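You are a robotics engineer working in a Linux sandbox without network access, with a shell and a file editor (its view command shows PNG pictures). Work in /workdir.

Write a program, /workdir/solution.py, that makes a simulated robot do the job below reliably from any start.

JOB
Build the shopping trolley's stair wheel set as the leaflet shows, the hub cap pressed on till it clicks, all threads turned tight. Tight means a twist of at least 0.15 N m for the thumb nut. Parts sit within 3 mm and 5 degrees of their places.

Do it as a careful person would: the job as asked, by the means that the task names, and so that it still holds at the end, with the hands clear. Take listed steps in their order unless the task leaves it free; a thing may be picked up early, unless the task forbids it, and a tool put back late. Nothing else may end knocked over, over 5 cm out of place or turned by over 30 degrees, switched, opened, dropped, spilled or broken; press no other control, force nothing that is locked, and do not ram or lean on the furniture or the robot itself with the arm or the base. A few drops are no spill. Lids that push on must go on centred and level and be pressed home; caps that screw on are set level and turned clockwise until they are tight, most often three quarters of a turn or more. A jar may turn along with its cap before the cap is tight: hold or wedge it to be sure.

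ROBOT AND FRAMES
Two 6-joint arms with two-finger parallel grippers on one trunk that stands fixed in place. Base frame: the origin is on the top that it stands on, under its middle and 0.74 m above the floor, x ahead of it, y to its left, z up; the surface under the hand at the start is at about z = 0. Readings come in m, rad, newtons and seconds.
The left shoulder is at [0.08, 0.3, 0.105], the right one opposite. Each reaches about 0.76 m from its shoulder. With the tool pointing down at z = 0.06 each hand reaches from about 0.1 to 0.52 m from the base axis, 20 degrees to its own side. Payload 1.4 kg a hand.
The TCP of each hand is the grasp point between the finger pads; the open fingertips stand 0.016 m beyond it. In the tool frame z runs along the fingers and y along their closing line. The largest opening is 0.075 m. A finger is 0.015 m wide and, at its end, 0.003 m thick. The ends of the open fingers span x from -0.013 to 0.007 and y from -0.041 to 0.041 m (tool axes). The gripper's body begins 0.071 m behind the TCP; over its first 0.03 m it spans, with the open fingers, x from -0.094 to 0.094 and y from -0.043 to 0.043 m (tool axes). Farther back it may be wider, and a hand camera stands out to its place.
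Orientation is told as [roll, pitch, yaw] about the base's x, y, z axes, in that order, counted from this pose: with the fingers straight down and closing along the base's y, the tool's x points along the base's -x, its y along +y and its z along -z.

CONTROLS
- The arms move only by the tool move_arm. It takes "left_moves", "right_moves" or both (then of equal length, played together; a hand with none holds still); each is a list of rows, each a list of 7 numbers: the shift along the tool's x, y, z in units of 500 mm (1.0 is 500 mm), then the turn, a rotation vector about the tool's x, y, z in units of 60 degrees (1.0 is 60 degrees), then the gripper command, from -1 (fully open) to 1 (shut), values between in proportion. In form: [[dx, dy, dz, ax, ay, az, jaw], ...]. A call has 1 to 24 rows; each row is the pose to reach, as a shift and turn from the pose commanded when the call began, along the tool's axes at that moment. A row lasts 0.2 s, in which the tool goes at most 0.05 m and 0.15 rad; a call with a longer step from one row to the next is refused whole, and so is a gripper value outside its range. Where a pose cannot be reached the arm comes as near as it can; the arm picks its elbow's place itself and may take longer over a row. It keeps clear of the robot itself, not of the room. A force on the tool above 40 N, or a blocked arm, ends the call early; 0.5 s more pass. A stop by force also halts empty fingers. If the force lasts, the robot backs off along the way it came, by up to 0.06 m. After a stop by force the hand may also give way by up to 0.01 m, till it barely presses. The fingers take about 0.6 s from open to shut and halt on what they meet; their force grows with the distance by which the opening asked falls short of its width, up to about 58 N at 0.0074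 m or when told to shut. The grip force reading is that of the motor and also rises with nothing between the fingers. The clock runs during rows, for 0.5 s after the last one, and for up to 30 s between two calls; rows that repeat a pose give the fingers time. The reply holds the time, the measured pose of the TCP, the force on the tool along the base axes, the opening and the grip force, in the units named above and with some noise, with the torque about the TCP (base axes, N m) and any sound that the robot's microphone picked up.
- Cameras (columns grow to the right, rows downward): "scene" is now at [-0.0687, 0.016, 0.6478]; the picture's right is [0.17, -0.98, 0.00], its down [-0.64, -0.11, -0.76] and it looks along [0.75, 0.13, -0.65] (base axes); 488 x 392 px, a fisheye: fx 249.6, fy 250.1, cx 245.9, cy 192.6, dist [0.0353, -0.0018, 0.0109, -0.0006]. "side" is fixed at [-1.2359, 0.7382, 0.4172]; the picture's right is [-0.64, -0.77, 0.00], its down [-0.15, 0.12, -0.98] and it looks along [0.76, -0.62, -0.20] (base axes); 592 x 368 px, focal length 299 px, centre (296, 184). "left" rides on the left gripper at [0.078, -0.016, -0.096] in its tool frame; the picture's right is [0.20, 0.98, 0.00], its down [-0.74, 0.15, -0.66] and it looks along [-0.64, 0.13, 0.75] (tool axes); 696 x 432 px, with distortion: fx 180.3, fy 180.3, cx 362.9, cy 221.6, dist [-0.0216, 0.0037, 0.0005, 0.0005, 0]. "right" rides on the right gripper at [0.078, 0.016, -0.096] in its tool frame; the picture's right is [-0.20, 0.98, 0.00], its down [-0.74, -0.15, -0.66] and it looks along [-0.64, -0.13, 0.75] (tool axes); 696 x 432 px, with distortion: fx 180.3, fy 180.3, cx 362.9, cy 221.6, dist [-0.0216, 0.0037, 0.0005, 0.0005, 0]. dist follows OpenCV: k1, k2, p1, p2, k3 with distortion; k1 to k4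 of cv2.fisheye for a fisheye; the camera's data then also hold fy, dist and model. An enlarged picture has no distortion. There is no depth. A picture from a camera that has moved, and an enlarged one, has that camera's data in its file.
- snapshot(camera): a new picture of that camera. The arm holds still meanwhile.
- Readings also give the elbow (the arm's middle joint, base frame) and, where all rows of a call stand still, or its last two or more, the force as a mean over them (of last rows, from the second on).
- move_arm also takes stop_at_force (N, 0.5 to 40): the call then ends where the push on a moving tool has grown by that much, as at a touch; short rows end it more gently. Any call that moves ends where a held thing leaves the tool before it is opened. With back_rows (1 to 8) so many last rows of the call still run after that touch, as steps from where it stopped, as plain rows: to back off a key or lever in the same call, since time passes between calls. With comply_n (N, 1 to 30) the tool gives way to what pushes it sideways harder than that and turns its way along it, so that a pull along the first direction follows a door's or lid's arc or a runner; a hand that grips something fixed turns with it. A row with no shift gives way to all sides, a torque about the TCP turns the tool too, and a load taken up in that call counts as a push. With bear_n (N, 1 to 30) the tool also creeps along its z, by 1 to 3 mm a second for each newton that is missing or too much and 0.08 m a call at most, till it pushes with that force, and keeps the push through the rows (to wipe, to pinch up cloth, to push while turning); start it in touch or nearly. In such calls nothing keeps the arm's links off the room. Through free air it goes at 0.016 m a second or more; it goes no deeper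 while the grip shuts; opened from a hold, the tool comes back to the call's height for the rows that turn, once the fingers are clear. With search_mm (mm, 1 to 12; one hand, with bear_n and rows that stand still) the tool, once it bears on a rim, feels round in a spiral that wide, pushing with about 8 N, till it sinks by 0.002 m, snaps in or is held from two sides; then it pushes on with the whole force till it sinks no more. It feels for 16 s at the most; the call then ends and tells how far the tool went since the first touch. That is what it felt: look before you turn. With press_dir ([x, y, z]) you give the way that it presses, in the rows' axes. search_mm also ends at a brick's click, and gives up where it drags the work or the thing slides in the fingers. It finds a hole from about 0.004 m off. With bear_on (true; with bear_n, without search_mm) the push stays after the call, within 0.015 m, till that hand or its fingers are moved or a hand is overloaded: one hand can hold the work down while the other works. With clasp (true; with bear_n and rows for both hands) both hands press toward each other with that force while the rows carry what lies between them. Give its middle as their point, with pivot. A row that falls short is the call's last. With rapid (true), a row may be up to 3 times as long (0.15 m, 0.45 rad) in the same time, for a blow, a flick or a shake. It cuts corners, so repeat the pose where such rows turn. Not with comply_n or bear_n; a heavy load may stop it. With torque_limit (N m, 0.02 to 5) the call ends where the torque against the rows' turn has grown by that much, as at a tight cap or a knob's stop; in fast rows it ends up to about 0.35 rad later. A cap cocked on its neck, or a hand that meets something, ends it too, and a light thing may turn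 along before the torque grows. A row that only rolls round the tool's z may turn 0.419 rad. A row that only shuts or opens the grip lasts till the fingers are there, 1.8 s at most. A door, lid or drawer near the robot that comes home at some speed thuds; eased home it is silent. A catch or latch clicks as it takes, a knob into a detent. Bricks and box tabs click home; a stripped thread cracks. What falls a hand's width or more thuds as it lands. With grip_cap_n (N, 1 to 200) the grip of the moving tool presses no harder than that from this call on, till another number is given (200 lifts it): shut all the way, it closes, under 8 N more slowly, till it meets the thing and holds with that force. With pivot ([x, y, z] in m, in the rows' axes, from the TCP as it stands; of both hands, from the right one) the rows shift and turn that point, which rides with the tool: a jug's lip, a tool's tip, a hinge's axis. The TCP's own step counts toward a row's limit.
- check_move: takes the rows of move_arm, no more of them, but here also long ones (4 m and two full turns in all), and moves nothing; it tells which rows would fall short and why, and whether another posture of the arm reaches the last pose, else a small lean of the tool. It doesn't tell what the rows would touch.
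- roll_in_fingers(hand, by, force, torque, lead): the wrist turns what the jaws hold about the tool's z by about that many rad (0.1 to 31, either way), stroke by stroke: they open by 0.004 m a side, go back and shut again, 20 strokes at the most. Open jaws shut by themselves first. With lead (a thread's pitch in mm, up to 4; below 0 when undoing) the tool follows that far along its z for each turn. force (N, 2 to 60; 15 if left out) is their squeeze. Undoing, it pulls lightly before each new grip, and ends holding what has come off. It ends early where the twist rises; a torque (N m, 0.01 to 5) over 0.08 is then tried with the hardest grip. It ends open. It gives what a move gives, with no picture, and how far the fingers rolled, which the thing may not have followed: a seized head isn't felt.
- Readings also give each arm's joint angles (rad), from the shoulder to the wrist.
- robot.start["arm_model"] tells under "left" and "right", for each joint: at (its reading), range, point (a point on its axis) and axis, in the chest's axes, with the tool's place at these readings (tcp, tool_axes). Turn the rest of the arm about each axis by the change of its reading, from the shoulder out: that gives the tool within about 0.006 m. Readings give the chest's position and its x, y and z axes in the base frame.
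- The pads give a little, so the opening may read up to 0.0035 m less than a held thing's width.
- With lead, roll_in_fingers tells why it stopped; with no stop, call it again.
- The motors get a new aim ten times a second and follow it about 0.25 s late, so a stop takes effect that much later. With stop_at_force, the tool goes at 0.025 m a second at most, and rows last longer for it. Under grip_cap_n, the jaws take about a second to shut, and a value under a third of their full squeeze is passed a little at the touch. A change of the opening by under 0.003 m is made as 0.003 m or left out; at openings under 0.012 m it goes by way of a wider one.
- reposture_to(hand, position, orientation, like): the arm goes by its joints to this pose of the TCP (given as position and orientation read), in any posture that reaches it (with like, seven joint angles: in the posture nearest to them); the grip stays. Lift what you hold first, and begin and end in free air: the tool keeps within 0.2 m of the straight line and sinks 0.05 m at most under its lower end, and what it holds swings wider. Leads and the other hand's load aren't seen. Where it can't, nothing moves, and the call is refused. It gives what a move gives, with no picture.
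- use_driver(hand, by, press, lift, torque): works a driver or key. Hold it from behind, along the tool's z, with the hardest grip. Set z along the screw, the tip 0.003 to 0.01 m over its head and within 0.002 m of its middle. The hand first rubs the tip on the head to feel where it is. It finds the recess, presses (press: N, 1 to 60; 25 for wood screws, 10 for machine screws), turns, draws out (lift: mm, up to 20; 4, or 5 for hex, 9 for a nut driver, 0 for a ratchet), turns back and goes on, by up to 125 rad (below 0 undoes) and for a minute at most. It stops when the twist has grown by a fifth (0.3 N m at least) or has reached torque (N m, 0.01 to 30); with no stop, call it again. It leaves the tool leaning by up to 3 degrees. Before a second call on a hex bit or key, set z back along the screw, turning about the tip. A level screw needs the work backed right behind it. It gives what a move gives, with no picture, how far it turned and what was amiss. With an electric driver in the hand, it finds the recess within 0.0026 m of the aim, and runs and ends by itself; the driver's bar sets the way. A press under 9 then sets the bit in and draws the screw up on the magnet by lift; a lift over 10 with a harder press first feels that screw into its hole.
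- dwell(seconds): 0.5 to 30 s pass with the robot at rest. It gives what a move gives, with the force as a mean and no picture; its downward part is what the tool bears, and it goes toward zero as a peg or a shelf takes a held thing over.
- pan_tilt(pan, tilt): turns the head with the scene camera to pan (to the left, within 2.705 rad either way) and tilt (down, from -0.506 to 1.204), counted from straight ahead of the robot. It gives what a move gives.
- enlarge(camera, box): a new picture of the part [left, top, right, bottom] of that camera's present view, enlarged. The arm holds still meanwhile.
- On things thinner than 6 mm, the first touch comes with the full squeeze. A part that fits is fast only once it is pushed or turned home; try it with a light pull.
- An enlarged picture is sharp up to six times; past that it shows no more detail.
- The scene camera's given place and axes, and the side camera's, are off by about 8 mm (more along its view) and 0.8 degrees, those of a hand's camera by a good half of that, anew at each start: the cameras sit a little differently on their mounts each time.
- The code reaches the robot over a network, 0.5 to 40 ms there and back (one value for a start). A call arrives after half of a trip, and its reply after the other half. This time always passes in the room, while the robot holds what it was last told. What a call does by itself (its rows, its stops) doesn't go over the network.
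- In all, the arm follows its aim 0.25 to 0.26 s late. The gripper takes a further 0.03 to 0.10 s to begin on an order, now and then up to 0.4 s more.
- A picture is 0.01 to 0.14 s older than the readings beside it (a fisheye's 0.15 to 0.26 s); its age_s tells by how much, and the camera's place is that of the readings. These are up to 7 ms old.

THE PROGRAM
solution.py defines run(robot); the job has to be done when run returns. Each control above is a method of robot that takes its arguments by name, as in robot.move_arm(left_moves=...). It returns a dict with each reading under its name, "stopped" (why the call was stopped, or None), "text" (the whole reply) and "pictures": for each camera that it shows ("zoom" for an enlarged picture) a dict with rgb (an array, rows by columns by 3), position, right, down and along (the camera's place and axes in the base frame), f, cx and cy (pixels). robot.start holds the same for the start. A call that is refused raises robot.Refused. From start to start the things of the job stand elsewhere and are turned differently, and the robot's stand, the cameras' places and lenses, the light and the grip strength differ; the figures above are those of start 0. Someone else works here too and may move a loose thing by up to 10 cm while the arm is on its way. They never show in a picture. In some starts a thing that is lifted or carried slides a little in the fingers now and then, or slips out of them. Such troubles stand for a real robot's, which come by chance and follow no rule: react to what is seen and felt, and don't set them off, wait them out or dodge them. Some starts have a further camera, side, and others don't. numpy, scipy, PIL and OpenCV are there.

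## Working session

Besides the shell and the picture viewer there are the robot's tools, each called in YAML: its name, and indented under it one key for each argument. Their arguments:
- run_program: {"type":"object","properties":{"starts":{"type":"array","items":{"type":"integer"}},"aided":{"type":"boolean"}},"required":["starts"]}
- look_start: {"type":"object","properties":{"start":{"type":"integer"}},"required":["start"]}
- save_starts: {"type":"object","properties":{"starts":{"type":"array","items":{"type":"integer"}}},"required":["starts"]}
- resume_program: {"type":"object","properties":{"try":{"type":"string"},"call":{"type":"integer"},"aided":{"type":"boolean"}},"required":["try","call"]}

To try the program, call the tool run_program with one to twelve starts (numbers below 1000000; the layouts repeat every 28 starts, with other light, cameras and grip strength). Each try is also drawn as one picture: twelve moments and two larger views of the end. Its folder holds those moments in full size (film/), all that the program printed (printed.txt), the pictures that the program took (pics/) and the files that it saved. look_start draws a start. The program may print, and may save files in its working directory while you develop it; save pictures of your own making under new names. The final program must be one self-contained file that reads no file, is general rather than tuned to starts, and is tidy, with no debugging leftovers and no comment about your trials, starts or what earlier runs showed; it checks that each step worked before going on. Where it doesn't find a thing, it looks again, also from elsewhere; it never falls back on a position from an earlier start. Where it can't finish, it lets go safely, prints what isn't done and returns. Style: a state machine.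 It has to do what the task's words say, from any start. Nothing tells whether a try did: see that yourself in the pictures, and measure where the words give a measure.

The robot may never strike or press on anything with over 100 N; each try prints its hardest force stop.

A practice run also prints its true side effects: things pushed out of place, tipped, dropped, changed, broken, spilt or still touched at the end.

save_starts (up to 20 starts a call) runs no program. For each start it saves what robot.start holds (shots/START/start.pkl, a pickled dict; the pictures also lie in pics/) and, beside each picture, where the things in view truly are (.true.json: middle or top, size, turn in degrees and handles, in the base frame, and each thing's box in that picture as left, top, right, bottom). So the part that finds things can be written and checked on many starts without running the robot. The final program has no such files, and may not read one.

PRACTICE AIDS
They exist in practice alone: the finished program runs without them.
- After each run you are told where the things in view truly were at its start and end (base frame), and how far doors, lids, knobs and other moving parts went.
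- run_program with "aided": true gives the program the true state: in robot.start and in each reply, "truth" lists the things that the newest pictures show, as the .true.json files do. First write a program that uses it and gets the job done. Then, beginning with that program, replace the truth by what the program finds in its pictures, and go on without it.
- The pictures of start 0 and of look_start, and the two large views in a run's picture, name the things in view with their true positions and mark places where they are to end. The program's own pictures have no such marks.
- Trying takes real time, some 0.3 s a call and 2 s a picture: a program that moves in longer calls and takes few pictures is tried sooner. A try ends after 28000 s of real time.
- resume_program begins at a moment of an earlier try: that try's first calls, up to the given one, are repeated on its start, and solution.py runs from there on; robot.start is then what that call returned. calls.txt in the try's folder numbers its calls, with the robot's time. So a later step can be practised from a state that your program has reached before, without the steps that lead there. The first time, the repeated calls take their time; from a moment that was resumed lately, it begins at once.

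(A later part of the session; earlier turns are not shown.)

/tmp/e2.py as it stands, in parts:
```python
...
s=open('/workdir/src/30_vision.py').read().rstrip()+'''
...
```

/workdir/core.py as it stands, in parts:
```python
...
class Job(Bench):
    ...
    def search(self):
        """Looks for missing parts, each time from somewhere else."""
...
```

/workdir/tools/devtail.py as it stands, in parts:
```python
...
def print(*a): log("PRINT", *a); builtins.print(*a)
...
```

View /tmp/m.jpg

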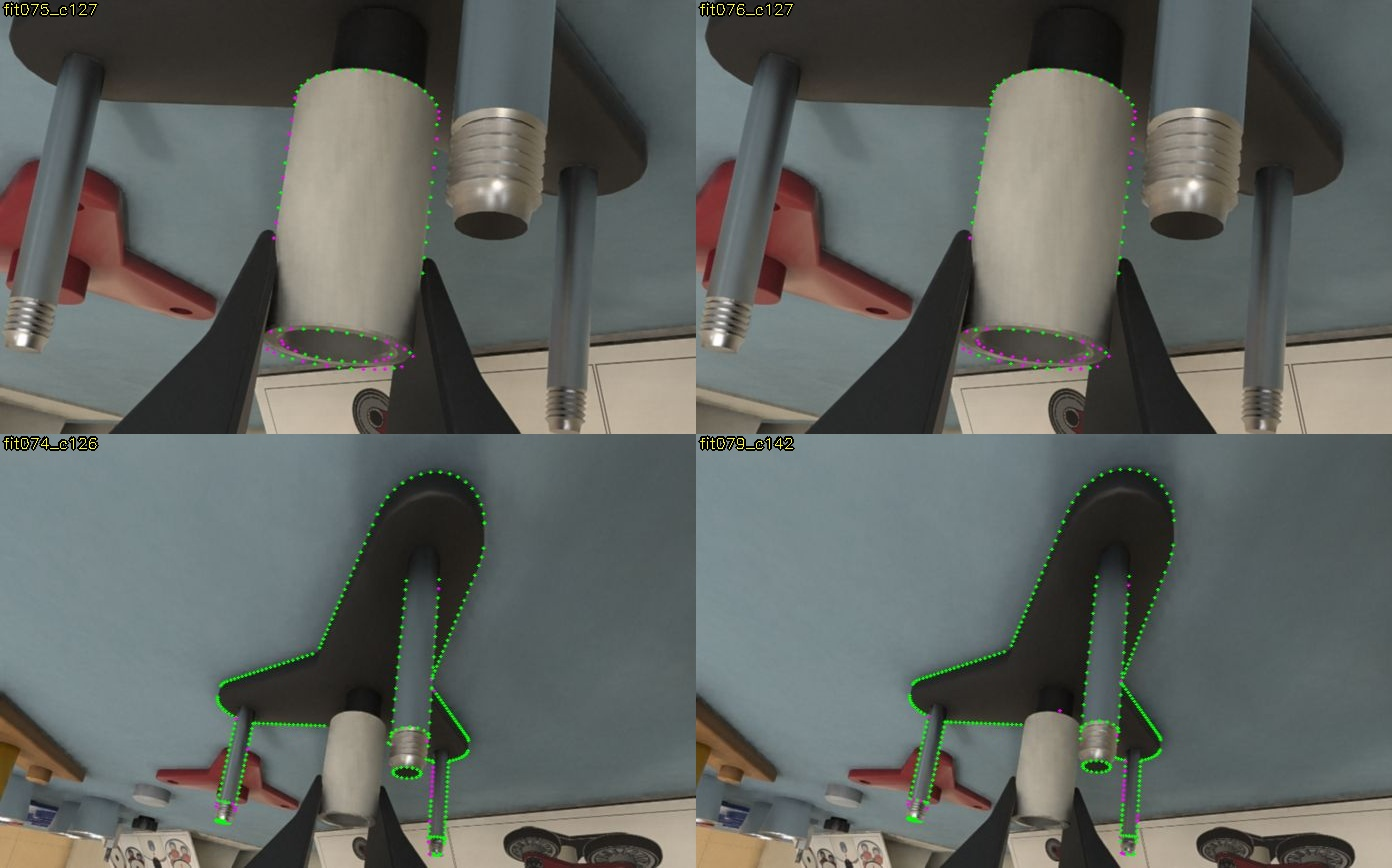

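```bash
cd /workdir && cat > /tmp/h1.py <<'E'
import re,sys,glob; import numpy as np
def vec(s): return np.array([float(x) for x in s.split()])
for run in sys.argv[1:]:
    print('==',run); cur=None; state=''; lean=0
    for l in open(f'/workdir/runs/{run}/dev.txt'):
        m=re.search(r'STATE (\w+) ?(.*)',l)
        if m:
            state=m[1]
            if state=='grasp': cur=dict(k=m[2].split()[-1][:6],h=[],sl=0,ag=0,c=l.split()[0][1:],lean=lean)
        if '] part T' in l: lean=float(l.split()[-1])
        if cur is None: continue
        if '] held [' in l: cur['h'].append(vec(re.search(r'held \[(.*?)\]',l)[1]))
        if 'SLID' in l: cur['sl']+=1
        if 'AGAIN' in l: cur['ag']+=1
        if '] foot [' in l and state=='release':
            f=vec(re.search(r'foot \[(.*?)\]',l)[1]); seat={'tube':7,'bush':7,'wheel':7,'plate':49,'nut':63.3,'cap':56}[cur['k']]
            h=np.array(cur['h']); d=h[1:4,[0,2]]-h[0,[0,2]]
            print(cur['c'],cur['k'],'L%d'%cur['lean'],'S%d A%d'%(cur['sl'],cur['ag']),' '.join('(%.1f %.1f)'%tuple(x) for x in d),'| end %.1f %.1f %.1f'%(f[0],f[1],f[2]-seat)); cur=None
E
python3 /tmp/h1.py 025_start58 025_start73 025_start79 025_start57 025_start62 025_start77 024_start56
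```

```text
== 025_start58
90 tube L36 S4 A16 (1.7 -0.4) (2.1 -2.2) (2.2 -2.3) | end 3.5 -7.6 0.7
616 bush L0 S0 A0 (0.1 0.0) (0.1 0.0) (0.1 0.0) | end 0.3 -0.0 2.0
663 bush L12 S2 A0 (0.0 -0.0) (0.0 -0.0) (-0.0 -0.0) | end 0.4 0.8 1.0
707 bush L24 S24 A15 (0.1 0.0) (0.1 -0.0) (0.1 0.0) | end 5.2 -11.2 -11.7
1161 wheel L0 S0 A0 (0.1 -0.1) (0.2 -0.2) (0.2 -0.3) | end -1.1 1.0 -0.4
1205 wheel L0 S0 A0 (0.1 -0.1) (0.2 -0.3) (0.3 -0.4) | end 0.8 -0.3 -0.3
1248 wheel L0 S0 A0 (0.1 -0.1) (0.1 -0.2) (0.2 -0.2) | end -0.9 0.2 0.6
1299 plate L12 S0 A0 (0.4 -0.2) (0.4 -0.4) (0.4 -0.5) | end -0.0 0.6 1.1
1346 nut L0 S0 A0 (0.0 0.0) (0.0 0.0) (0.0 -0.0) | end -1.8 0.8 -1.0
1391 nut L0 S0 A0 (0.0 -0.0) (0.0 -0.1) (0.1 -0.1) | end -1.7 -0.8 -1.2
1456 nut L0 S0 A0 (0.0 -0.0) (0.0 -0.0) (0.0 -0.0) | end -1.4 -1.1 -1.2
== 025_start73
89 tube L0 S1 A1 (0.1 -0.1) (0.1 -0.2) (-0.3 1.1) | end 0.8 -0.9 -17.5
154 bush L0 S4 A0 (-0.0 0.1) (-0.0 0.2) (-0.1 0.2) | end 0.5 1.2 -0.2
203 bush L0 S4 A0 (0.1 -0.1) (-0.1 0.1) (-0.1 0.1) | end 0.0 0.2 -0.4
242 bush L0 S4 A0 (-0.1 0.2) (-0.2 0.4) (-0.3 0.5) | end 0.6 0.4 -0.5
287 wheel L0 S1 A0 (0.1 -0.1) (0.3 -0.3) (0.4 -0.4) | end 0.0 -0.3 1.1
327 wheel L0 S0 A0 (0.1 -0.1) (0.2 -0.2) (0.3 -0.3) | end -0.1 -0.0 0.0
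369 wheel L12 S0 A0 (0.1 -0.1) (0.1 -0.2) (0.2 -0.3) | end -1.2 -0.6 -0.1
412 plate L0 S0 A0 (0.0 -0.1) (0.1 -0.1) (0.2 -0.2) | end -0.6 0.6 0.5
453 nut L0 S0 A0 (-0.0 -0.0) (0.0 -0.0) (-0.5 -0.1) | end -1.3 0.2 -1.1
510 nut L0 S0 A0 (0.2 0.0) (0.2 -0.0) (0.2 -0.0) | end 0.5 -1.2 0.6
557 nut L0 S0 A0 (-0.0 0.0) (-0.0 0.0) (-0.0 0.0) | end 0.8 0.1 -0.5
960 cap L0 S0 A0 (0.0 0.0) (0.0 0.0) (0.0 0.0) | end 1.0 0.3 -1.9
== 025_start79
144 tube L0 S0 A0 (0.1 -0.1) (0.1 -0.1) (0.1 -0.1) | end -0.1 -1.0 -0.3
208 bush L0 S3 A0 (0.1 -0.4) (0.2 -0.4) (0.3 -0.6) | end 0.2 0.2 0.3
253 bush L0 S3 A0 (0.0 -0.1) (0.0 -0.2) (-0.1 0.1) | end 0.1 0.3 -0.3
294 bush L0 S2 A0 (0.2 -0.4) (0.3 -0.4) (0.2 -0.4) | end -0.1 0.0 0.3
337 wheel L0 S0 A0 (0.0 -0.0) (0.0 -0.0) (0.0 -0.1) | end 0.6 1.0 -0.9
386 wheel L0 S0 A0 (-0.1 0.0) (-0.0 -0.0) (-0.0 -0.0) | end 0.4 -0.3 1.2
443 wheel L0 S0 A0 (-0.1 0.1) (-0.2 0.1) (-0.2 0.1) | end 0.2 -0.7 -1.6
525 plate L0 S0 A0 (0.0 0.0) (0.1 0.0) (0.1 -0.0) | end -0.1 0.1 -0.5
577 nut L0 S0 A0 (-0.0 0.0) (-0.0 0.0) (-0.0 0.0) | end -1.3 0.5 -2.4
626 nut L0 S0 A0 (-0.0 0.0) (-0.0 0.0) (-0.1 0.0) | end -0.7 1.2 -2.6
676 nut L0 S3 A0 (-0.5 0.2) | end -1.3 -0.1 -3.5
== 025_start57
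105 tube L0 S0 A0 (0.1 -0.1) (0.1 -0.1) (0.2 -0.2) | end -0.3 0.2 -0.3
146 bush L0 S1 A0 (0.0 -0.0) (0.3 -0.6) (0.3 -0.6) | end -0.4 -0.2 0.4
188 bush L0 S4 A0 (-0.1 0.1) (0.1 -0.1) (0.1 -0.1) | end 0.3 -1.3 -0.5
232 bush L0 S2 A0 (0.1 -0.3) (0.2 -0.3) (0.1 -0.4) | end 0.3 -0.6 -1.3
278 wheel L0 S0 A0 (-0.0 0.0) (0.0 0.0) (0.0 0.0) | end -0.8 -0.2 1.0
316 wheel L0 S0 A0 (-0.0 0.0) (-0.0 0.0) (-0.0 0.0) | end 0.1 -1.0 0.3
361 wheel L0 S0 A0 (-0.1 0.1) (-0.2 0.2) (-0.2 0.2) | end -1.4 0.6 -0.7
406 plate L0 S0 A0 (0.0 0.0) (0.1 -0.0) (0.1 -0.1) | end -0.1 -0.5 -0.3
439 nut L0 S1 A0 (-0.1 0.0) (-0.2 0.1) (-0.0 -1.1) | end -5.9 -1.0 2.0
== 025_start62
89 tube L0 S2 A0 (0.1 -0.1) (0.2 -0.0) (0.3 -0.2) | end -0.3 -0.2 -0.3
135 bush L0 S3 A0 (-0.0 -0.0) (-0.1 0.2) (-0.2 0.3) | end 0.1 -0.2 -0.7
176 bush L0 S2 A0 (-0.1 0.0) (0.0 -0.0) (0.0 -0.1) | end -0.1 -0.0 -0.5
216 bush L0 S4 A0 (0.1 -0.4) (0.2 -0.5) (0.1 -0.4) | end -0.1 -0.2 -0.0
262 wheel L0 S0 A0 (0.1 -0.1) (0.2 -0.2) (0.3 -0.3) | end -0.6 -1.4 -0.5
306 wheel L0 S0 A0 (0.1 -0.1) (0.1 -0.1) (0.2 -0.2) | end -1.2 -0.5 -1.3
355 wheel L0 S0 A0 (0.0 -0.0) (0.0 -0.0) (0.1 -0.1) | end 0.1 -0.1 1.3
410 plate L0 S0 A0 (-0.0 0.0) (0.1 -0.0) (0.1 -0.1) | end 0.5 -0.8 0.2
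473 nut L0 S0 A0 (0.0 -0.0) (0.0 -0.1) (0.1 -0.1) | end -0.5 -0.4 -1.5
533 nut L0 S0 A0 (0.0 -0.0) (0.1 -0.0) (0.0 -0.1) | end 0.1 0.7 -1.9
598 nut L0 S0 A0 (-0.0 -0.0) (0.0 -0.0) (0.0 -0.0) | end -0.3 -0.1 -2.2
995 cap L0 S1 A0 (-0.0 0.0) (0.4 -0.9) (0.5 -0.9) | end 0.1 -0.1 -1.4
== 025_start77
107 tube L0 S0 A0 (-0.0 0.0) (-0.0 0.1) (-0.0 0.1) | end -0.2 -0.6 0.5
147 bush L0 S0 A0 (-0.0 -0.0) (-0.1 -0.0) (-0.1 -0.1) | end 0.5 0.7 0.5
199 bush L0 S0 A0 (-0.1 -0.0) (-0.0 -0.0) (-0.1 -0.1) | end 0.1 -0.4 1.2
238 bush L0 S1 A0 (-0.0 -0.0) (0.0 -0.0) (0.0 -0.1) | end 0.2 -0.2 0.5
281 wheel L0 S0 A0 (0.0 -0.0) (0.0 -0.0) (0.0 0.0) | end -1.0 0.5 -1.2
339 wheel L0 S0 A0 (0.0 -0.1) (0.1 -0.1) (0.1 -0.2) | end -0.5 -0.0 1.3
384 wheel L0 S0 A0 (-0.0 0.0) (-0.0 0.0) (-0.0 0.0) | end 0.4 0.8 -0.1
463 plate L18 S0 A0 (-0.2 0.1) (0.1 0.0) (0.1 -0.0) | end 0.2 0.6 1.0
502 nut L0 S0 A0 (0.0 0.0) (-0.0 0.0) (-0.0 0.0) | end -0.5 0.5 -0.9
571 nut L0 S0 A0 (-0.0 0.0) (-0.0 0.0) (-0.1 0.1) | end -0.7 -0.2 -1.3
618 nut L0 S0 A0 (-0.0 0.0) (-0.0 0.0) (-0.0 0.0) | end -0.2 -0.6 -1.6
== 024_start56
89 tube L0 S0 A0 (0.0 -0.0) (0.1 -0.1) (0.1 -0.1) | end -0.6 -0.1 0.3
128 bush L0 S3 A0 (0.2 -0.2) (0.3 -0.4) (0.2 -0.3) | end -0.1 -0.3 0.5
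203 bush L0 S3 A0 (0.1 -0.1) (0.4 -0.5) (0.4 -0.6) | end 0.2 -0.6 1.1
253 bush L0 S3 A0 (0.0 -0.0) (0.0 -0.0) (-0.0 0.0) | end 0.3 -0.1 0.2
293 wheel L0 S0 A0 (0.1 -0.1) (0.1 -0.1) (0.2 -0.2) | end -0.2 -1.2 1.7
333 wheel L0 S1 A0 (0.0 -0.1) (0.0 2.5) (0.1 2.4) | end -0.5 1.0 -0.0
373 wheel L12 S0 A0 (0.1 -0.1) (0.2 -0.2) (0.3 -0.3) | end 1.1 1.2 1.0
450 plate L0 S0 A0 (0.0 -0.0) (0.0 -0.1) (0.0 -0.1) | end 0.0 0.2 1.1
514 nut L0 S0 A0 (-0.0 -0.0) (0.0 -0.0) (0.0 -0.1) | end -0.7 0.8 -0.6
586 nut L0 S0 A0 (0.0 -0.0) (0.0 -0.0) (0.0 -0.0) | end -0.4 0.8 -0.9
631 nut L0 S0 A0 (0.0 -0.1) (0.0 -0.1) (0.1 -0.1) | end -1.4 0.1 -1.8
```

```bash
cd /workdir && wc -l src/*
```

```text
   97 src/10_head.py
  181 src/20_shapes.py
   84 src/25_things.py
  181 src/30_vision.py
   77 src/35_search.py
  354 src/40_arm.py
  255 src/60_bench.py
  525 src/70_job.py
 1754 total
```

```bash
cd /workdir && cat src/70_job*
```

```text
# ---------------------------------------------------------------------------------------------
# The job, as a state machine: each state gives the next one
# ---------------------------------------------------------------------------------------------

PITCH = 1.25        # of the pins' thread
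CAUGHT = 62.6       # a nut with its foot below this height has caught the thread
NEARLY_DOWN = 57.4  # below this height a full stroke might overtighten it
TIGHT = 0.28        # N m on top of the running twist; 0.15 is asked
THREAD_STIFFNESS = 0.35     # N m per rad, once the nut is down
OUTLOOKS = 8        # how many ways there are to look for a missing part
PATIENCE = 6        # how many troubles in a row are borne


class Job(Bench):
    def __init__(self, robot):
        super().__init__(robot)
        self.todo = [(kind, seat) for kind in LEAFLET[1:] for seat in kind.seats]
        self.leads = []             # where parts seem to be
        self.head_error = HOME      # what puts the head camera's leads right
        self.outlook = 1
        self.arranged = False
        self.troubles = self.tries = 0

    def run(self, state):
        for _ in range(2000):
            try:
                state = self.step(state)
            except Trouble as trouble:
                print(f"In '{state.__name__}': {trouble}.")
                self.troubles += 1
                state = (None if state in (self.give_up, self.finish) else
                         self.recover if self.troubles <= PATIENCE else self.give_up)
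            if state is None:
                break
        for kind, _ in self.todo:
            print(f"Not done: one {kind.name} is not put on.")
        for _ in self.slack_nuts():
            print("Not done: one thumb nut is not tight.")

    def step(self, state):
        return state()

    def slack_nuts(self):
        return [part for part in (self.axle.carried if self.axle else [])
                if part.kind is THUMB_NUT and not part.tight]

    # -- getting to know the table

    def survey(self):
        """Finds the plates with the head camera. The arm nearer to the axle plate is to work."""
        arms = self.arm, self.helper
        for arm in arms:
            arm.park()
        if self.troubles:
            arms[self.troubles % 2].park(0.9)
        self.leads = detect(self.rig.scan(), LEAFLET)
        plates = [next((lead for lead in self.leads if lead.kind is kind), None)
                  for kind in (AXLE_PLATE, OUTER_PLATE)]
        log("leads", [(lead.kind.name[:5], truth_of(self, lead)) for lead in self.leads])
        if None in plates:
            raise Trouble("the plates are not to be seen")
        self.axle, self.loose = plates[0], plates[1:]
        self.arm, self.helper = sorted(arms, key=lambda arm: norm(arm.base - plates[0].pose[:2, 3]))
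        self.helper.park()
        return self.calibrate

    def calibrate(self):
        """Views the two plates from several sides, to learn the errors of the arm's readings."""
        arm, axle, outer = self.arm, self.axle, self.loose[0]
        guesses, arm.sightings = {axle: axle.pose, outer: outer.pose}, []
        for thing, turn, lean, height, ahead in [
                (outer, 0, 10, 128, 0), (outer, 0.8, 10, 128, 0), (outer, -0.8, 10, 128, 0),
                (outer, 0, 30, 110, 50), (outer, 0, 0, 80, -30), (axle, 0, 0, 120, 20),
                (axle, 1.0, 0, 110, 20), (axle, -1.0, 0, 110, 20), (axle, 0, 25, 128, 50)]:
            pose = (frame((*thing.pose[:2, 3], height), (0, 0, arm.bearing(thing.pose) + turn))
                    @ tool_pose((ahead, 0, 0), 0, lean * DEG))
            pose = pose if arm.reaches(pose) else arm.aloft(pose)
            if arm.accepts([pose]):
                arm.travel(pose)
                arm.mounted = arm.mounted or arm.calibrate_mount()
                seen = sum(one.thing is thing for one in arm.sightings)
                self.add_sighting(arm, thing, (55, 25, 15)[min(seen, 2)], 100)
        seen = [one.thing for one in arm.sightings]
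        if not arm.mounted or len(seen) < 4 or axle not in seen or outer not in seen:
            raise Trouble("the hand's camera did not see the plates well enough")
        self.head_error = frame(np.mean([thing.pose[:3, 3] - guess[:3, 3]
                                         for thing, guess in guesses.items()], axis=0))
        self.leads = [Thing(lead.kind, self.head_error @ lead.pose) for lead in self.leads
                      if lead.kind.round]
        arm.calibrated = True
        log("plates", truth_of(self, axle), truth_of(self, outer), "head", self.head_error[:3, 3])
        return self.choose

    def search(self):
        """Looks for missing parts, each time from somewhere else."""
        arm, outlook = self.arm, self.outlook
        self.outlook += 1
        if outlook < 2:
            arm.park(0.9 * outlook)
            self.leads = detect(self.rig.scan(), self.missing())
            for lead in self.leads:
                lead.pose = self.head_error @ lead.pose
        else:
            bearing = np.linspace(-1.3, 1.2, OUTLOOKS - 2)[outlook - 2]
            sector = frame((*arm.base, 0), (0, 0, bearing))
            arm.travel(arm.lookout(carry(sector, (230, 0, 0))))
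            self.leads = detect([arm.look(carry(sector, [(out, -70, 0), (out + 130, 70, 0)]), 30)
                                 for out in (130, 260)], self.missing())
        log("leads", [(lead.kind.name[:5], truth_of(self, lead)) for lead in self.leads])
        return self.choose

    def verify(self):
        """Follows up the best lead with the hand's camera."""
        lead, known = self.leads.pop(0), self.loose + [self.axle]
        if lead.kind in self.missing() and not any(overlap(lead, thing) for thing in known):
            self.leads = [other for other in self.leads
                          if other.kind is not lead.kind or not overlap(other, lead)]
            self.arm.asked_opening = Arm.OPEN
            self.arm.travel(self.arm.lookout(lead.pose[:3, 3]))
            if (self.sight(lead, 24) and self.sight(lead, 3)
                    and not any(overlap(lead, thing) for thing in known)):
                self.loose.append(lead)
            log("verified", lead in self.loose, lead.kind.name, truth_of(self, lead))
        return self.choose

    # -- deciding

    def choose(self):
        self.part, self.held, self.tries = None, None, 0
        if self.missing() and (self.leads or self.outlook < OUTLOOKS) and not self.pressed:
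            return self.verify if self.leads else self.search
        self.leads = []
        slack = self.slack_nuts()
        ready = [nut for nut in slack
                 if nut.pose[2, 3] > CAUGHT or self.pressed not in (None, nut)]
        if ready:
            self.part = ready[0]
            self.seat = min(THUMB_NUT.seats, key=lambda seat: apart(seat, self.part.pose))
            return self.reach_nut
        if self.pressed:
            return self.unhold
        if not self.todo:
            return self.finish
        kind, self.seat = self.todo[0]
        if not self.arranged or (kind is HUB_CAP and slack):
            return self.arrange
        parts = [thing for thing in self.loose if thing.kind is kind]
        if not parts:
            raise Trouble(f"no {kind.name} is to be found")
        self.part = min(parts, key=lambda thing: norm(thing.pose[:2, 3] - self.arm.base))
        return self.approach

    # -- putting a part on

    def approach(self):
        arm, part = self.arm, self.part
        self.grip = self.plan_grip()
        if self.grip is None:
            self.arranged = part.kind not in (THUMB_NUT, HUB_CAP)
            raise Trouble(f"there is no room to take the {part.kind.name}")
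        arm.asked_opening = part.kind.width + 18
        for gap, slack in ((20, 15), (5, 4)):
            above = raised(grip_pose(part, *self.grip), part.kind.height - part.kind.tips + gap)
            (arm.travel if gap > 10 else arm.move)(above)
            arm.settle(above, gap / 5)
            if not self.sight(part, slack):
                self.loose.remove(part)
                raise Trouble(f"the {part.kind.name} is no longer where it was")
        log("part", truth_of(self, part), "grip", self.grip[0] - arm.bearing(part.pose), self.grip[1] / DEG)
        return self.grasp

    def grasp(self):
        arm, part = self.arm, self.part
        pose = grip_pose(part, *self.grip)
        arm.move(pose, 8.0)
        arm.settle(pose, 0.6)
        arm.jaws(0, grip_cap_n=30)
        if part.pose[2, 3] > 6:
            self.pegs.append(level(part.pose))
        self.held, self.bias = inv(arm.tool) @ part.pose, None
        self.sight_held()
        aside = self.way_out()
        if aside.any():
            arm.move(frame((*aside, 2)) @ arm.tool, 6.0)
        arm.move(raised(arm.tool, 35), 6.0)
        self.sight_held()
        return self.bring

    def bring(self):
        kind = self.part.kind
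        if kind is THUMB_NUT:
            self.stroke = self.plan_stroke()
        self.yaw = self.stroke[0] if kind is THUMB_NUT else self.plan_seating(self.held)
        if self.yaw is None:
            raise Trouble(f"there is no room to put the {kind.name} on")
        self.arm.travel(self.on_axis(max(kind.entry, PIN.height) + 10))
        self.sight_held()
        self.sight_axle(8)
        return self.align

    def align(self):
        """Brings the part's foot right over its seat, by the hand's camera."""
        entry = self.part.kind.entry
        for _ in range(16):
            off, height = self.foot()
            if off < 0.7 and height < entry + 3.5:
                break
            self.arm.nudge(self.on_axis(max(entry + 2, height - (15 if off < 3 else 0))), 0.8)
            self.sight_axle(2)
        before = self.held
        self.sight_held()
        if self.foot()[0] > 1.5 or apart(before, self.held) > 0.6:
            return self.try_again("the part does not come over its seat")
        return self.enter

    def try_again(self, reason):
        self.tries += 1
        log("AGAIN", reason)
        if self.tries > 3:
            raise Trouble(reason)
        return self.align

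    def sink(self, step):
        """Lowers the aim by a step, keeping the part on its axis. Gives the foot's new height."""
        reply = self.arm.nudge(self.on_axis(self.foot()[1]), 0.6, step)
        self.clicked = self.clicked or "click" in reply["text"]
        return self.foot()[1]

    def enter(self):
        """Lowers the part until it is on its pin or stands on it."""
        arm, kind = self.arm, self.part.kind
        height, free, self.clicked = self.foot()[1], max(arm.push, 0), False
        for _ in range(10):
            if height < kind.entry - 3 or arm.push > free + 6:
                break
            height = self.sink(2.5)
        if kind is THUMB_NUT and abs(height - kind.entry) < 3:
            return self.catch_thread
        if kind is not THUMB_NUT and height < kind.entry - 3:
            return self.push_home
        arm.relieve()
        arm.nudge(self.on_axis(max(height, kind.entry) + 4))
        self.sight_held()
        self.sight_axle(2)
        return self.try_again(f"the {kind.name} does not go on")

    def push_home(self):
        arm, snaps = self.arm, self.part.kind is HUB_CAP
        left = self.foot()[1] - self.seat[2, 3]
        for _ in range(30):
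            if self.clicked or arm.push > (35 if snaps else 30 if left > 1.2 or self.tries else 10):
                break
            left = self.sink(8 if left > 8 and arm.push < 24 else 4) - self.seat[2, 3]
        arm.relieve()
        return self.release

    def catch_thread(self):
        self.turn_to(self.stroke[1], self.foot()[1] - 4, 0.146)
        return self.release

    def release(self):
        arm, part = self.arm, self.part
        part.pose = raised(self.seat, max(0.0, self.foot()[1] - self.seat[2, 3]))
        arm.jaws(part.kind.width + 12)
        self.held = None
        self.loose.remove(part)
        self.axle.carried.append(part)
        arm.rise(30)
        return self.inspect

    def inspect(self):
        """Checks that the part sits where it belongs."""
        part = self.part
        if not self.sight_seated(part):
            self.axle.carried.remove(part)
            raise Trouble(f"the {part.kind.name} did not stay on")
        if part.kind is not THUMB_NUT:
            if part.pose[2, 3] - self.seat[2, 3] + tilt_of(part.pose) * part.kind.radius > 2.3:
                return self.regrip
            part.pose = level(part.pose, self.seat[2, 3])
        self.todo.pop(0)
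        self.troubles = 0
        return self.choose

    def regrip(self):
        """Takes hold again of a part that sits too high, to push it home."""
        arm, part = self.arm, self.part
        self.tries += 1
        if self.tries > 5:
            print(f"The {part.kind.name} does not go home.")
            return self.give_up
        standing = Thing(part.kind, self.axle.pose @ part.pose)
        pose = grip_pose(standing, heading(-arm.tool[:, 0]), tilt_of(arm.tool @ FINGERS_DOWN))
        arm.move(pose, 8.0)
        arm.settle(pose, 0.6)
        arm.jaws(0, grip_cap_n=50)
        self.axle.carried.remove(part)
        self.loose.append(part)
        self.held, self.clicked = inv(arm.tool) @ standing.pose, False
        return self.push_home

    # -- turning the nuts

    def turn_to(self, yaw, height, pace=0.29):
        """Turns the hand about the seat's axis."""
        arm = self.arm
        yaws = np.linspace(self.yaw, yaw, 1 + int(np.ceil(abs(yaw - self.yaw) / pace)))
        reads = [arm.read_for(self.seat_pose(self.held, one, height))[0] for one in yaws]
        self.yaw = yaw
        return arm.play(arm.paced([arm.aim, reads[0]], 6.0) + reads[1:] + 2 * reads[-1:], rapid=True)

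    def take_nut(self, force):
        """Goes back round the nut with open fingers and grips it. Gives the nut's height."""
        height = self.part.pose[2, 3]
        self.turn_to(self.stroke[0], height)
        self.arm.settle(self.on_axis(height), 1.0, 2)
        self.arm.jaws(0, grip_cap_n=force)
        if abs(self.arm.opening - THUMB_NUT.width + 1) > 4:
            raise Trouble("the nut is not in the fingers")
        return height

    def leave_nut(self):
        self.arm.jaws(THUMB_NUT.width + 14)
        if not self.sight_seated(self.part):
            self.arm.rise(30)
            self.check_nut()

    def check_nut(self):
        if not self.sight_seated(self.part):
            self.axle.carried.remove(self.part)
            self.todo.insert(0, (THUMB_NUT, self.seat))
            raise Trouble("a nut has come off")

    def reach_nut(self):
        arm, height = self.arm, self.part.pose[2, 3]
        self.held = inv(grip_pose(Thing(THUMB_NUT, HOME), 0))
        self.stroke, self.running = self.plan_stroke(), []
        self.yaw, arm.asked_opening = self.stroke[0], THUMB_NUT.width + 14
        over = self.on_axis(height + 25)
        (arm.move if apart(arm.tool, over) < 15 else arm.travel)(over)
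        self.check_nut()
        arm.settle(self.on_axis(height + 15), 1.0)
        return self.wind

    def wind(self):
        """One stroke down the thread, while the nut is well above the plate. A set that is not
        held gets only as many strokes as make the nut catch."""
        if self.part.pose[2, 3] < (NEARLY_DOWN if self.pressed else CAUGHT):
            if self.pressed:
                return self.tighten
            self.arm.rise(30)
            return self.choose
        height = self.take_nut(30 if self.pressed else 15)
        self.turn_to(self.stroke[1], height - (1.5 if self.pressed else 5))
        self.running.append(self.arm.twist)
        self.leave_nut()
        if self.pressed and self.running[-1] > 0.17:
            return self.tighten
        promised = PITCH * (self.stroke[0] - self.stroke[1]) / (2 * np.pi)
        self.tries = self.tries + 1 if height - self.part.pose[2, 3] < 0.3 * promised else 0
        if self.tries > 3:
            raise Trouble("the nut does not run down its thread")
        return self.wind

    def tighten(self):
        """Turns the nut on with a hard grip, in steps that get shorter as the twist grows."""
        arm, nut = self.arm, self.part
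        running, grown = np.clip(np.median(self.running or [0.06]), 0.02, 0.1), 0.0
        for _ in range(8):
            height = self.take_nut(50)
            for _ in range(25):
                step = np.clip(0.6 * (TIGHT - grown) / THREAD_STIFFNESS, 0.12, 0.5)
                if nut.tight or self.yaw - step < self.stroke[1] - 0.05:
                    break
                self.turn_to(self.yaw - step, height - 1)
                if arm.twist - running > TIGHT:
                    self.rig.call("dwell", seconds=0.5)
                    nut.tight = arm.twist - running > TIGHT - 0.03
                grown = max(grown, arm.twist - running)
                log("TWIST %.2f %.2f" % (self.yaw - self.stroke[0], arm.twist - running))
            self.leave_nut()
            if nut.tight:
                self.troubles = 0
                arm.rise(30)
                return self.choose
        raise Trouble("the nut does not get tight")

    # -- placing and holding the set

    def arrange(self):
        """Slides the axle plate, by its middle, to where both hands can work on it."""
        arm, axle, slack = self.arm, self.axle, self.slack_nuts()
        nuts = [part for part in axle.carried
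                if part.kind is THUMB_NUT and slack and self.todo[0][0] is HUB_CAP]
        arm.travel(arm.lookout(axle.pose[:3, 3]))
        self.sight_axle(8)
        goal, self.to_press = self.plan_place([nut for nut in nuts if nut.tight] or nuts)
        turn = heading((inv(axle.pose) @ goal)[:, 0])
        log("arrange", goal[:2, 3] - axle.pose[:2, 3], turn)
        self.arranged = True
        if apart(goal, axle.pose) > 10 or abs(turn) > 0.15:
            self.slide(goal, turn)
        return self.hold if nuts else self.choose

    def slide(self, goal, turn):
        arm, axle = self.arm, self.axle
        kind, height = (OUTER_PLATE, OUTER_PLATE.seats[0][2, 3]) if axle.carried else (axle.kind, 0)

        def grip(pose, yaw):
            return grip_pose(Thing(kind, level(pose, height + 1)), yaw)

        for yaw in arm.bearing(axle.pose) - turn / 2 + np.array(TURNS):
            ends = [grip(axle.pose, yaw), grip(goal, yaw + turn)]
            if (all(arm.reaches(raised(end, 30)) for end in ends) and arm.accepts(ends)
                    and (axle.carried or self.has_room(ends[0], kind.width, 40))):
                break
        else:
            raise Trouble("there is no room to take the axle plate")
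        arm.asked_opening = kind.width + 18
        arm.travel(raised(grip(axle.pose, yaw), 75 - height - kind.tips))
        self.sight_axle(4)
        arm.move(raised(grip(axle.pose, yaw), 14), 8.0)
        arm.settle(raised(grip(axle.pose, yaw), 14), 1.0)
        arm.move(grip(axle.pose, yaw), 8.0)
        arm.settle(grip(axle.pose, yaw), 0.8)
        arm.jaws(0, grip_cap_n=30)
        held = inv(arm.tool) @ axle.pose
        try:
            arm.move(goal @ inv(held), 8.0)
        finally:
            axle.pose = level(arm.tool @ held)
        arm.jaws(kind.width + 12)
        arm.rise(75 - height - kind.tips)
        self.sight_axle(10)
        log("arranged", truth_of(self, axle))

    def hold(self):
        """The helper finds the nut that points at it, and presses on it."""
        arm, helper, nut = self.arm, self.helper, self.to_press
        away = self.axle.pose[:2, 3] - helper.base
        arm.travel(arm.lookout(self.axle.pose[:2, 3] + 110 * away / norm(away)))
        pose, seen = self.pressing_pose(nut), 0
        standing, helper.sightings = Thing(AXLE_PLATE, self.axle.pose, self.axle.carried), []
        helper.travel(helper.lookout(self.axle.pose[:3, 3]))
        helper.mounted = helper.mounted or helper.calibrate_mount()
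        if not helper.mounted:
            raise Trouble("the helper does not see its fingers")
        seen += self.add_sighting(helper, standing, 50, 0.01)
        helper.jaws(0, grip_cap_n=20)
        for back, height in ((80, 40), (0, 70), (0, 35), (0, 14)):
            (helper.travel if back else helper.move)(raised(pose @ frame((0, 0, -back)), height))
            seen += self.add_sighting(helper, standing, (50, 30, 15, 10, 10)[seen], 0.01)
            if seen < 2 and not back:
                raise Trouble("the helper does not see the set")
        helper.settle(raised(pose, 6), 1.5)
        self.pressed = nut
        helper.nudge(raised(pose, -3))
        for force in (4, 9):
            helper.press(pose, force)
            log("HOLD", force, six(inv(pose) @ helper.tool), helper.tool[:3, 3] - pose[:3, 3])
            if norm(helper.tool[:3, 3] - pose[:3, 3]) > 12:
                raise Trouble("the helper's fingers missed the nut")
        return self.choose

    def unhold(self):
        self.lift_helper()
        return self.choose

    def lift_helper(self):
        helper = self.helper
        if self.pressed:
            helper.relieve()
            self.pressed = None
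            helper.rise(40)
        helper.asked_opening = Arm.OPEN
        helper.park()

    # -- troubles, and the end

    def recover(self):
        """Gets the hands clear, and goes on from what is then the case."""
        arm, part = self.arm, self.part
        self.outlook, self.tries = 0, 0
        if not arm.calibrated:
            return self.survey
        arm.relieve()
        if self.in_hand and abs(arm.opening - part.kind.width + 1) < 4:
            off, height = self.foot()
            if off < 3 and height < part.kind.entry - 3:
                return self.release
            arm.move(arm.aloft(arm.tool), 8.0)
            return self.bring
        if self.in_hand:
            self.loose.remove(part)
        arm.jaws(min(arm.opening + 14, Arm.OPEN))
        self.held = None
        arm.move(arm.aloft(arm.tool), 10.0)
        self.lift_helper()
        if part in self.axle.carried and self.todo[0][1] is self.seat:
            return self.inspect
        return self.choose

    def give_up(self):
        """Sets down what is in the hand."""
        arm = self.arm
        arm.relieve()
        if self.in_hand:
            others = KDTree(extent(self.obstacles(self.part))[:, :2])
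            spots = [arm.base + out * np.array([np.cos(bearing), np.sin(bearing)])
                     for out in (220, 270, 320) for bearing in np.linspace(-1, 1, 11)]
            spot = frame((*max(spots, key=lambda xy: others.query(xy)[0]), 0))
            turn = arm.bearing(spot) - heading(-inv(self.held)[:, 0])
            arm.travel(spot @ frame(spin=(0, 0, turn)) @ inv(self.held))
        arm.jaws(min(arm.opening + 14, Arm.OPEN))
        return self.finish

    def finish(self):
        self.lift_helper()
        self.arm.park()


def run(robot):
    job = Job(robot)
    job.run(job.survey)
```

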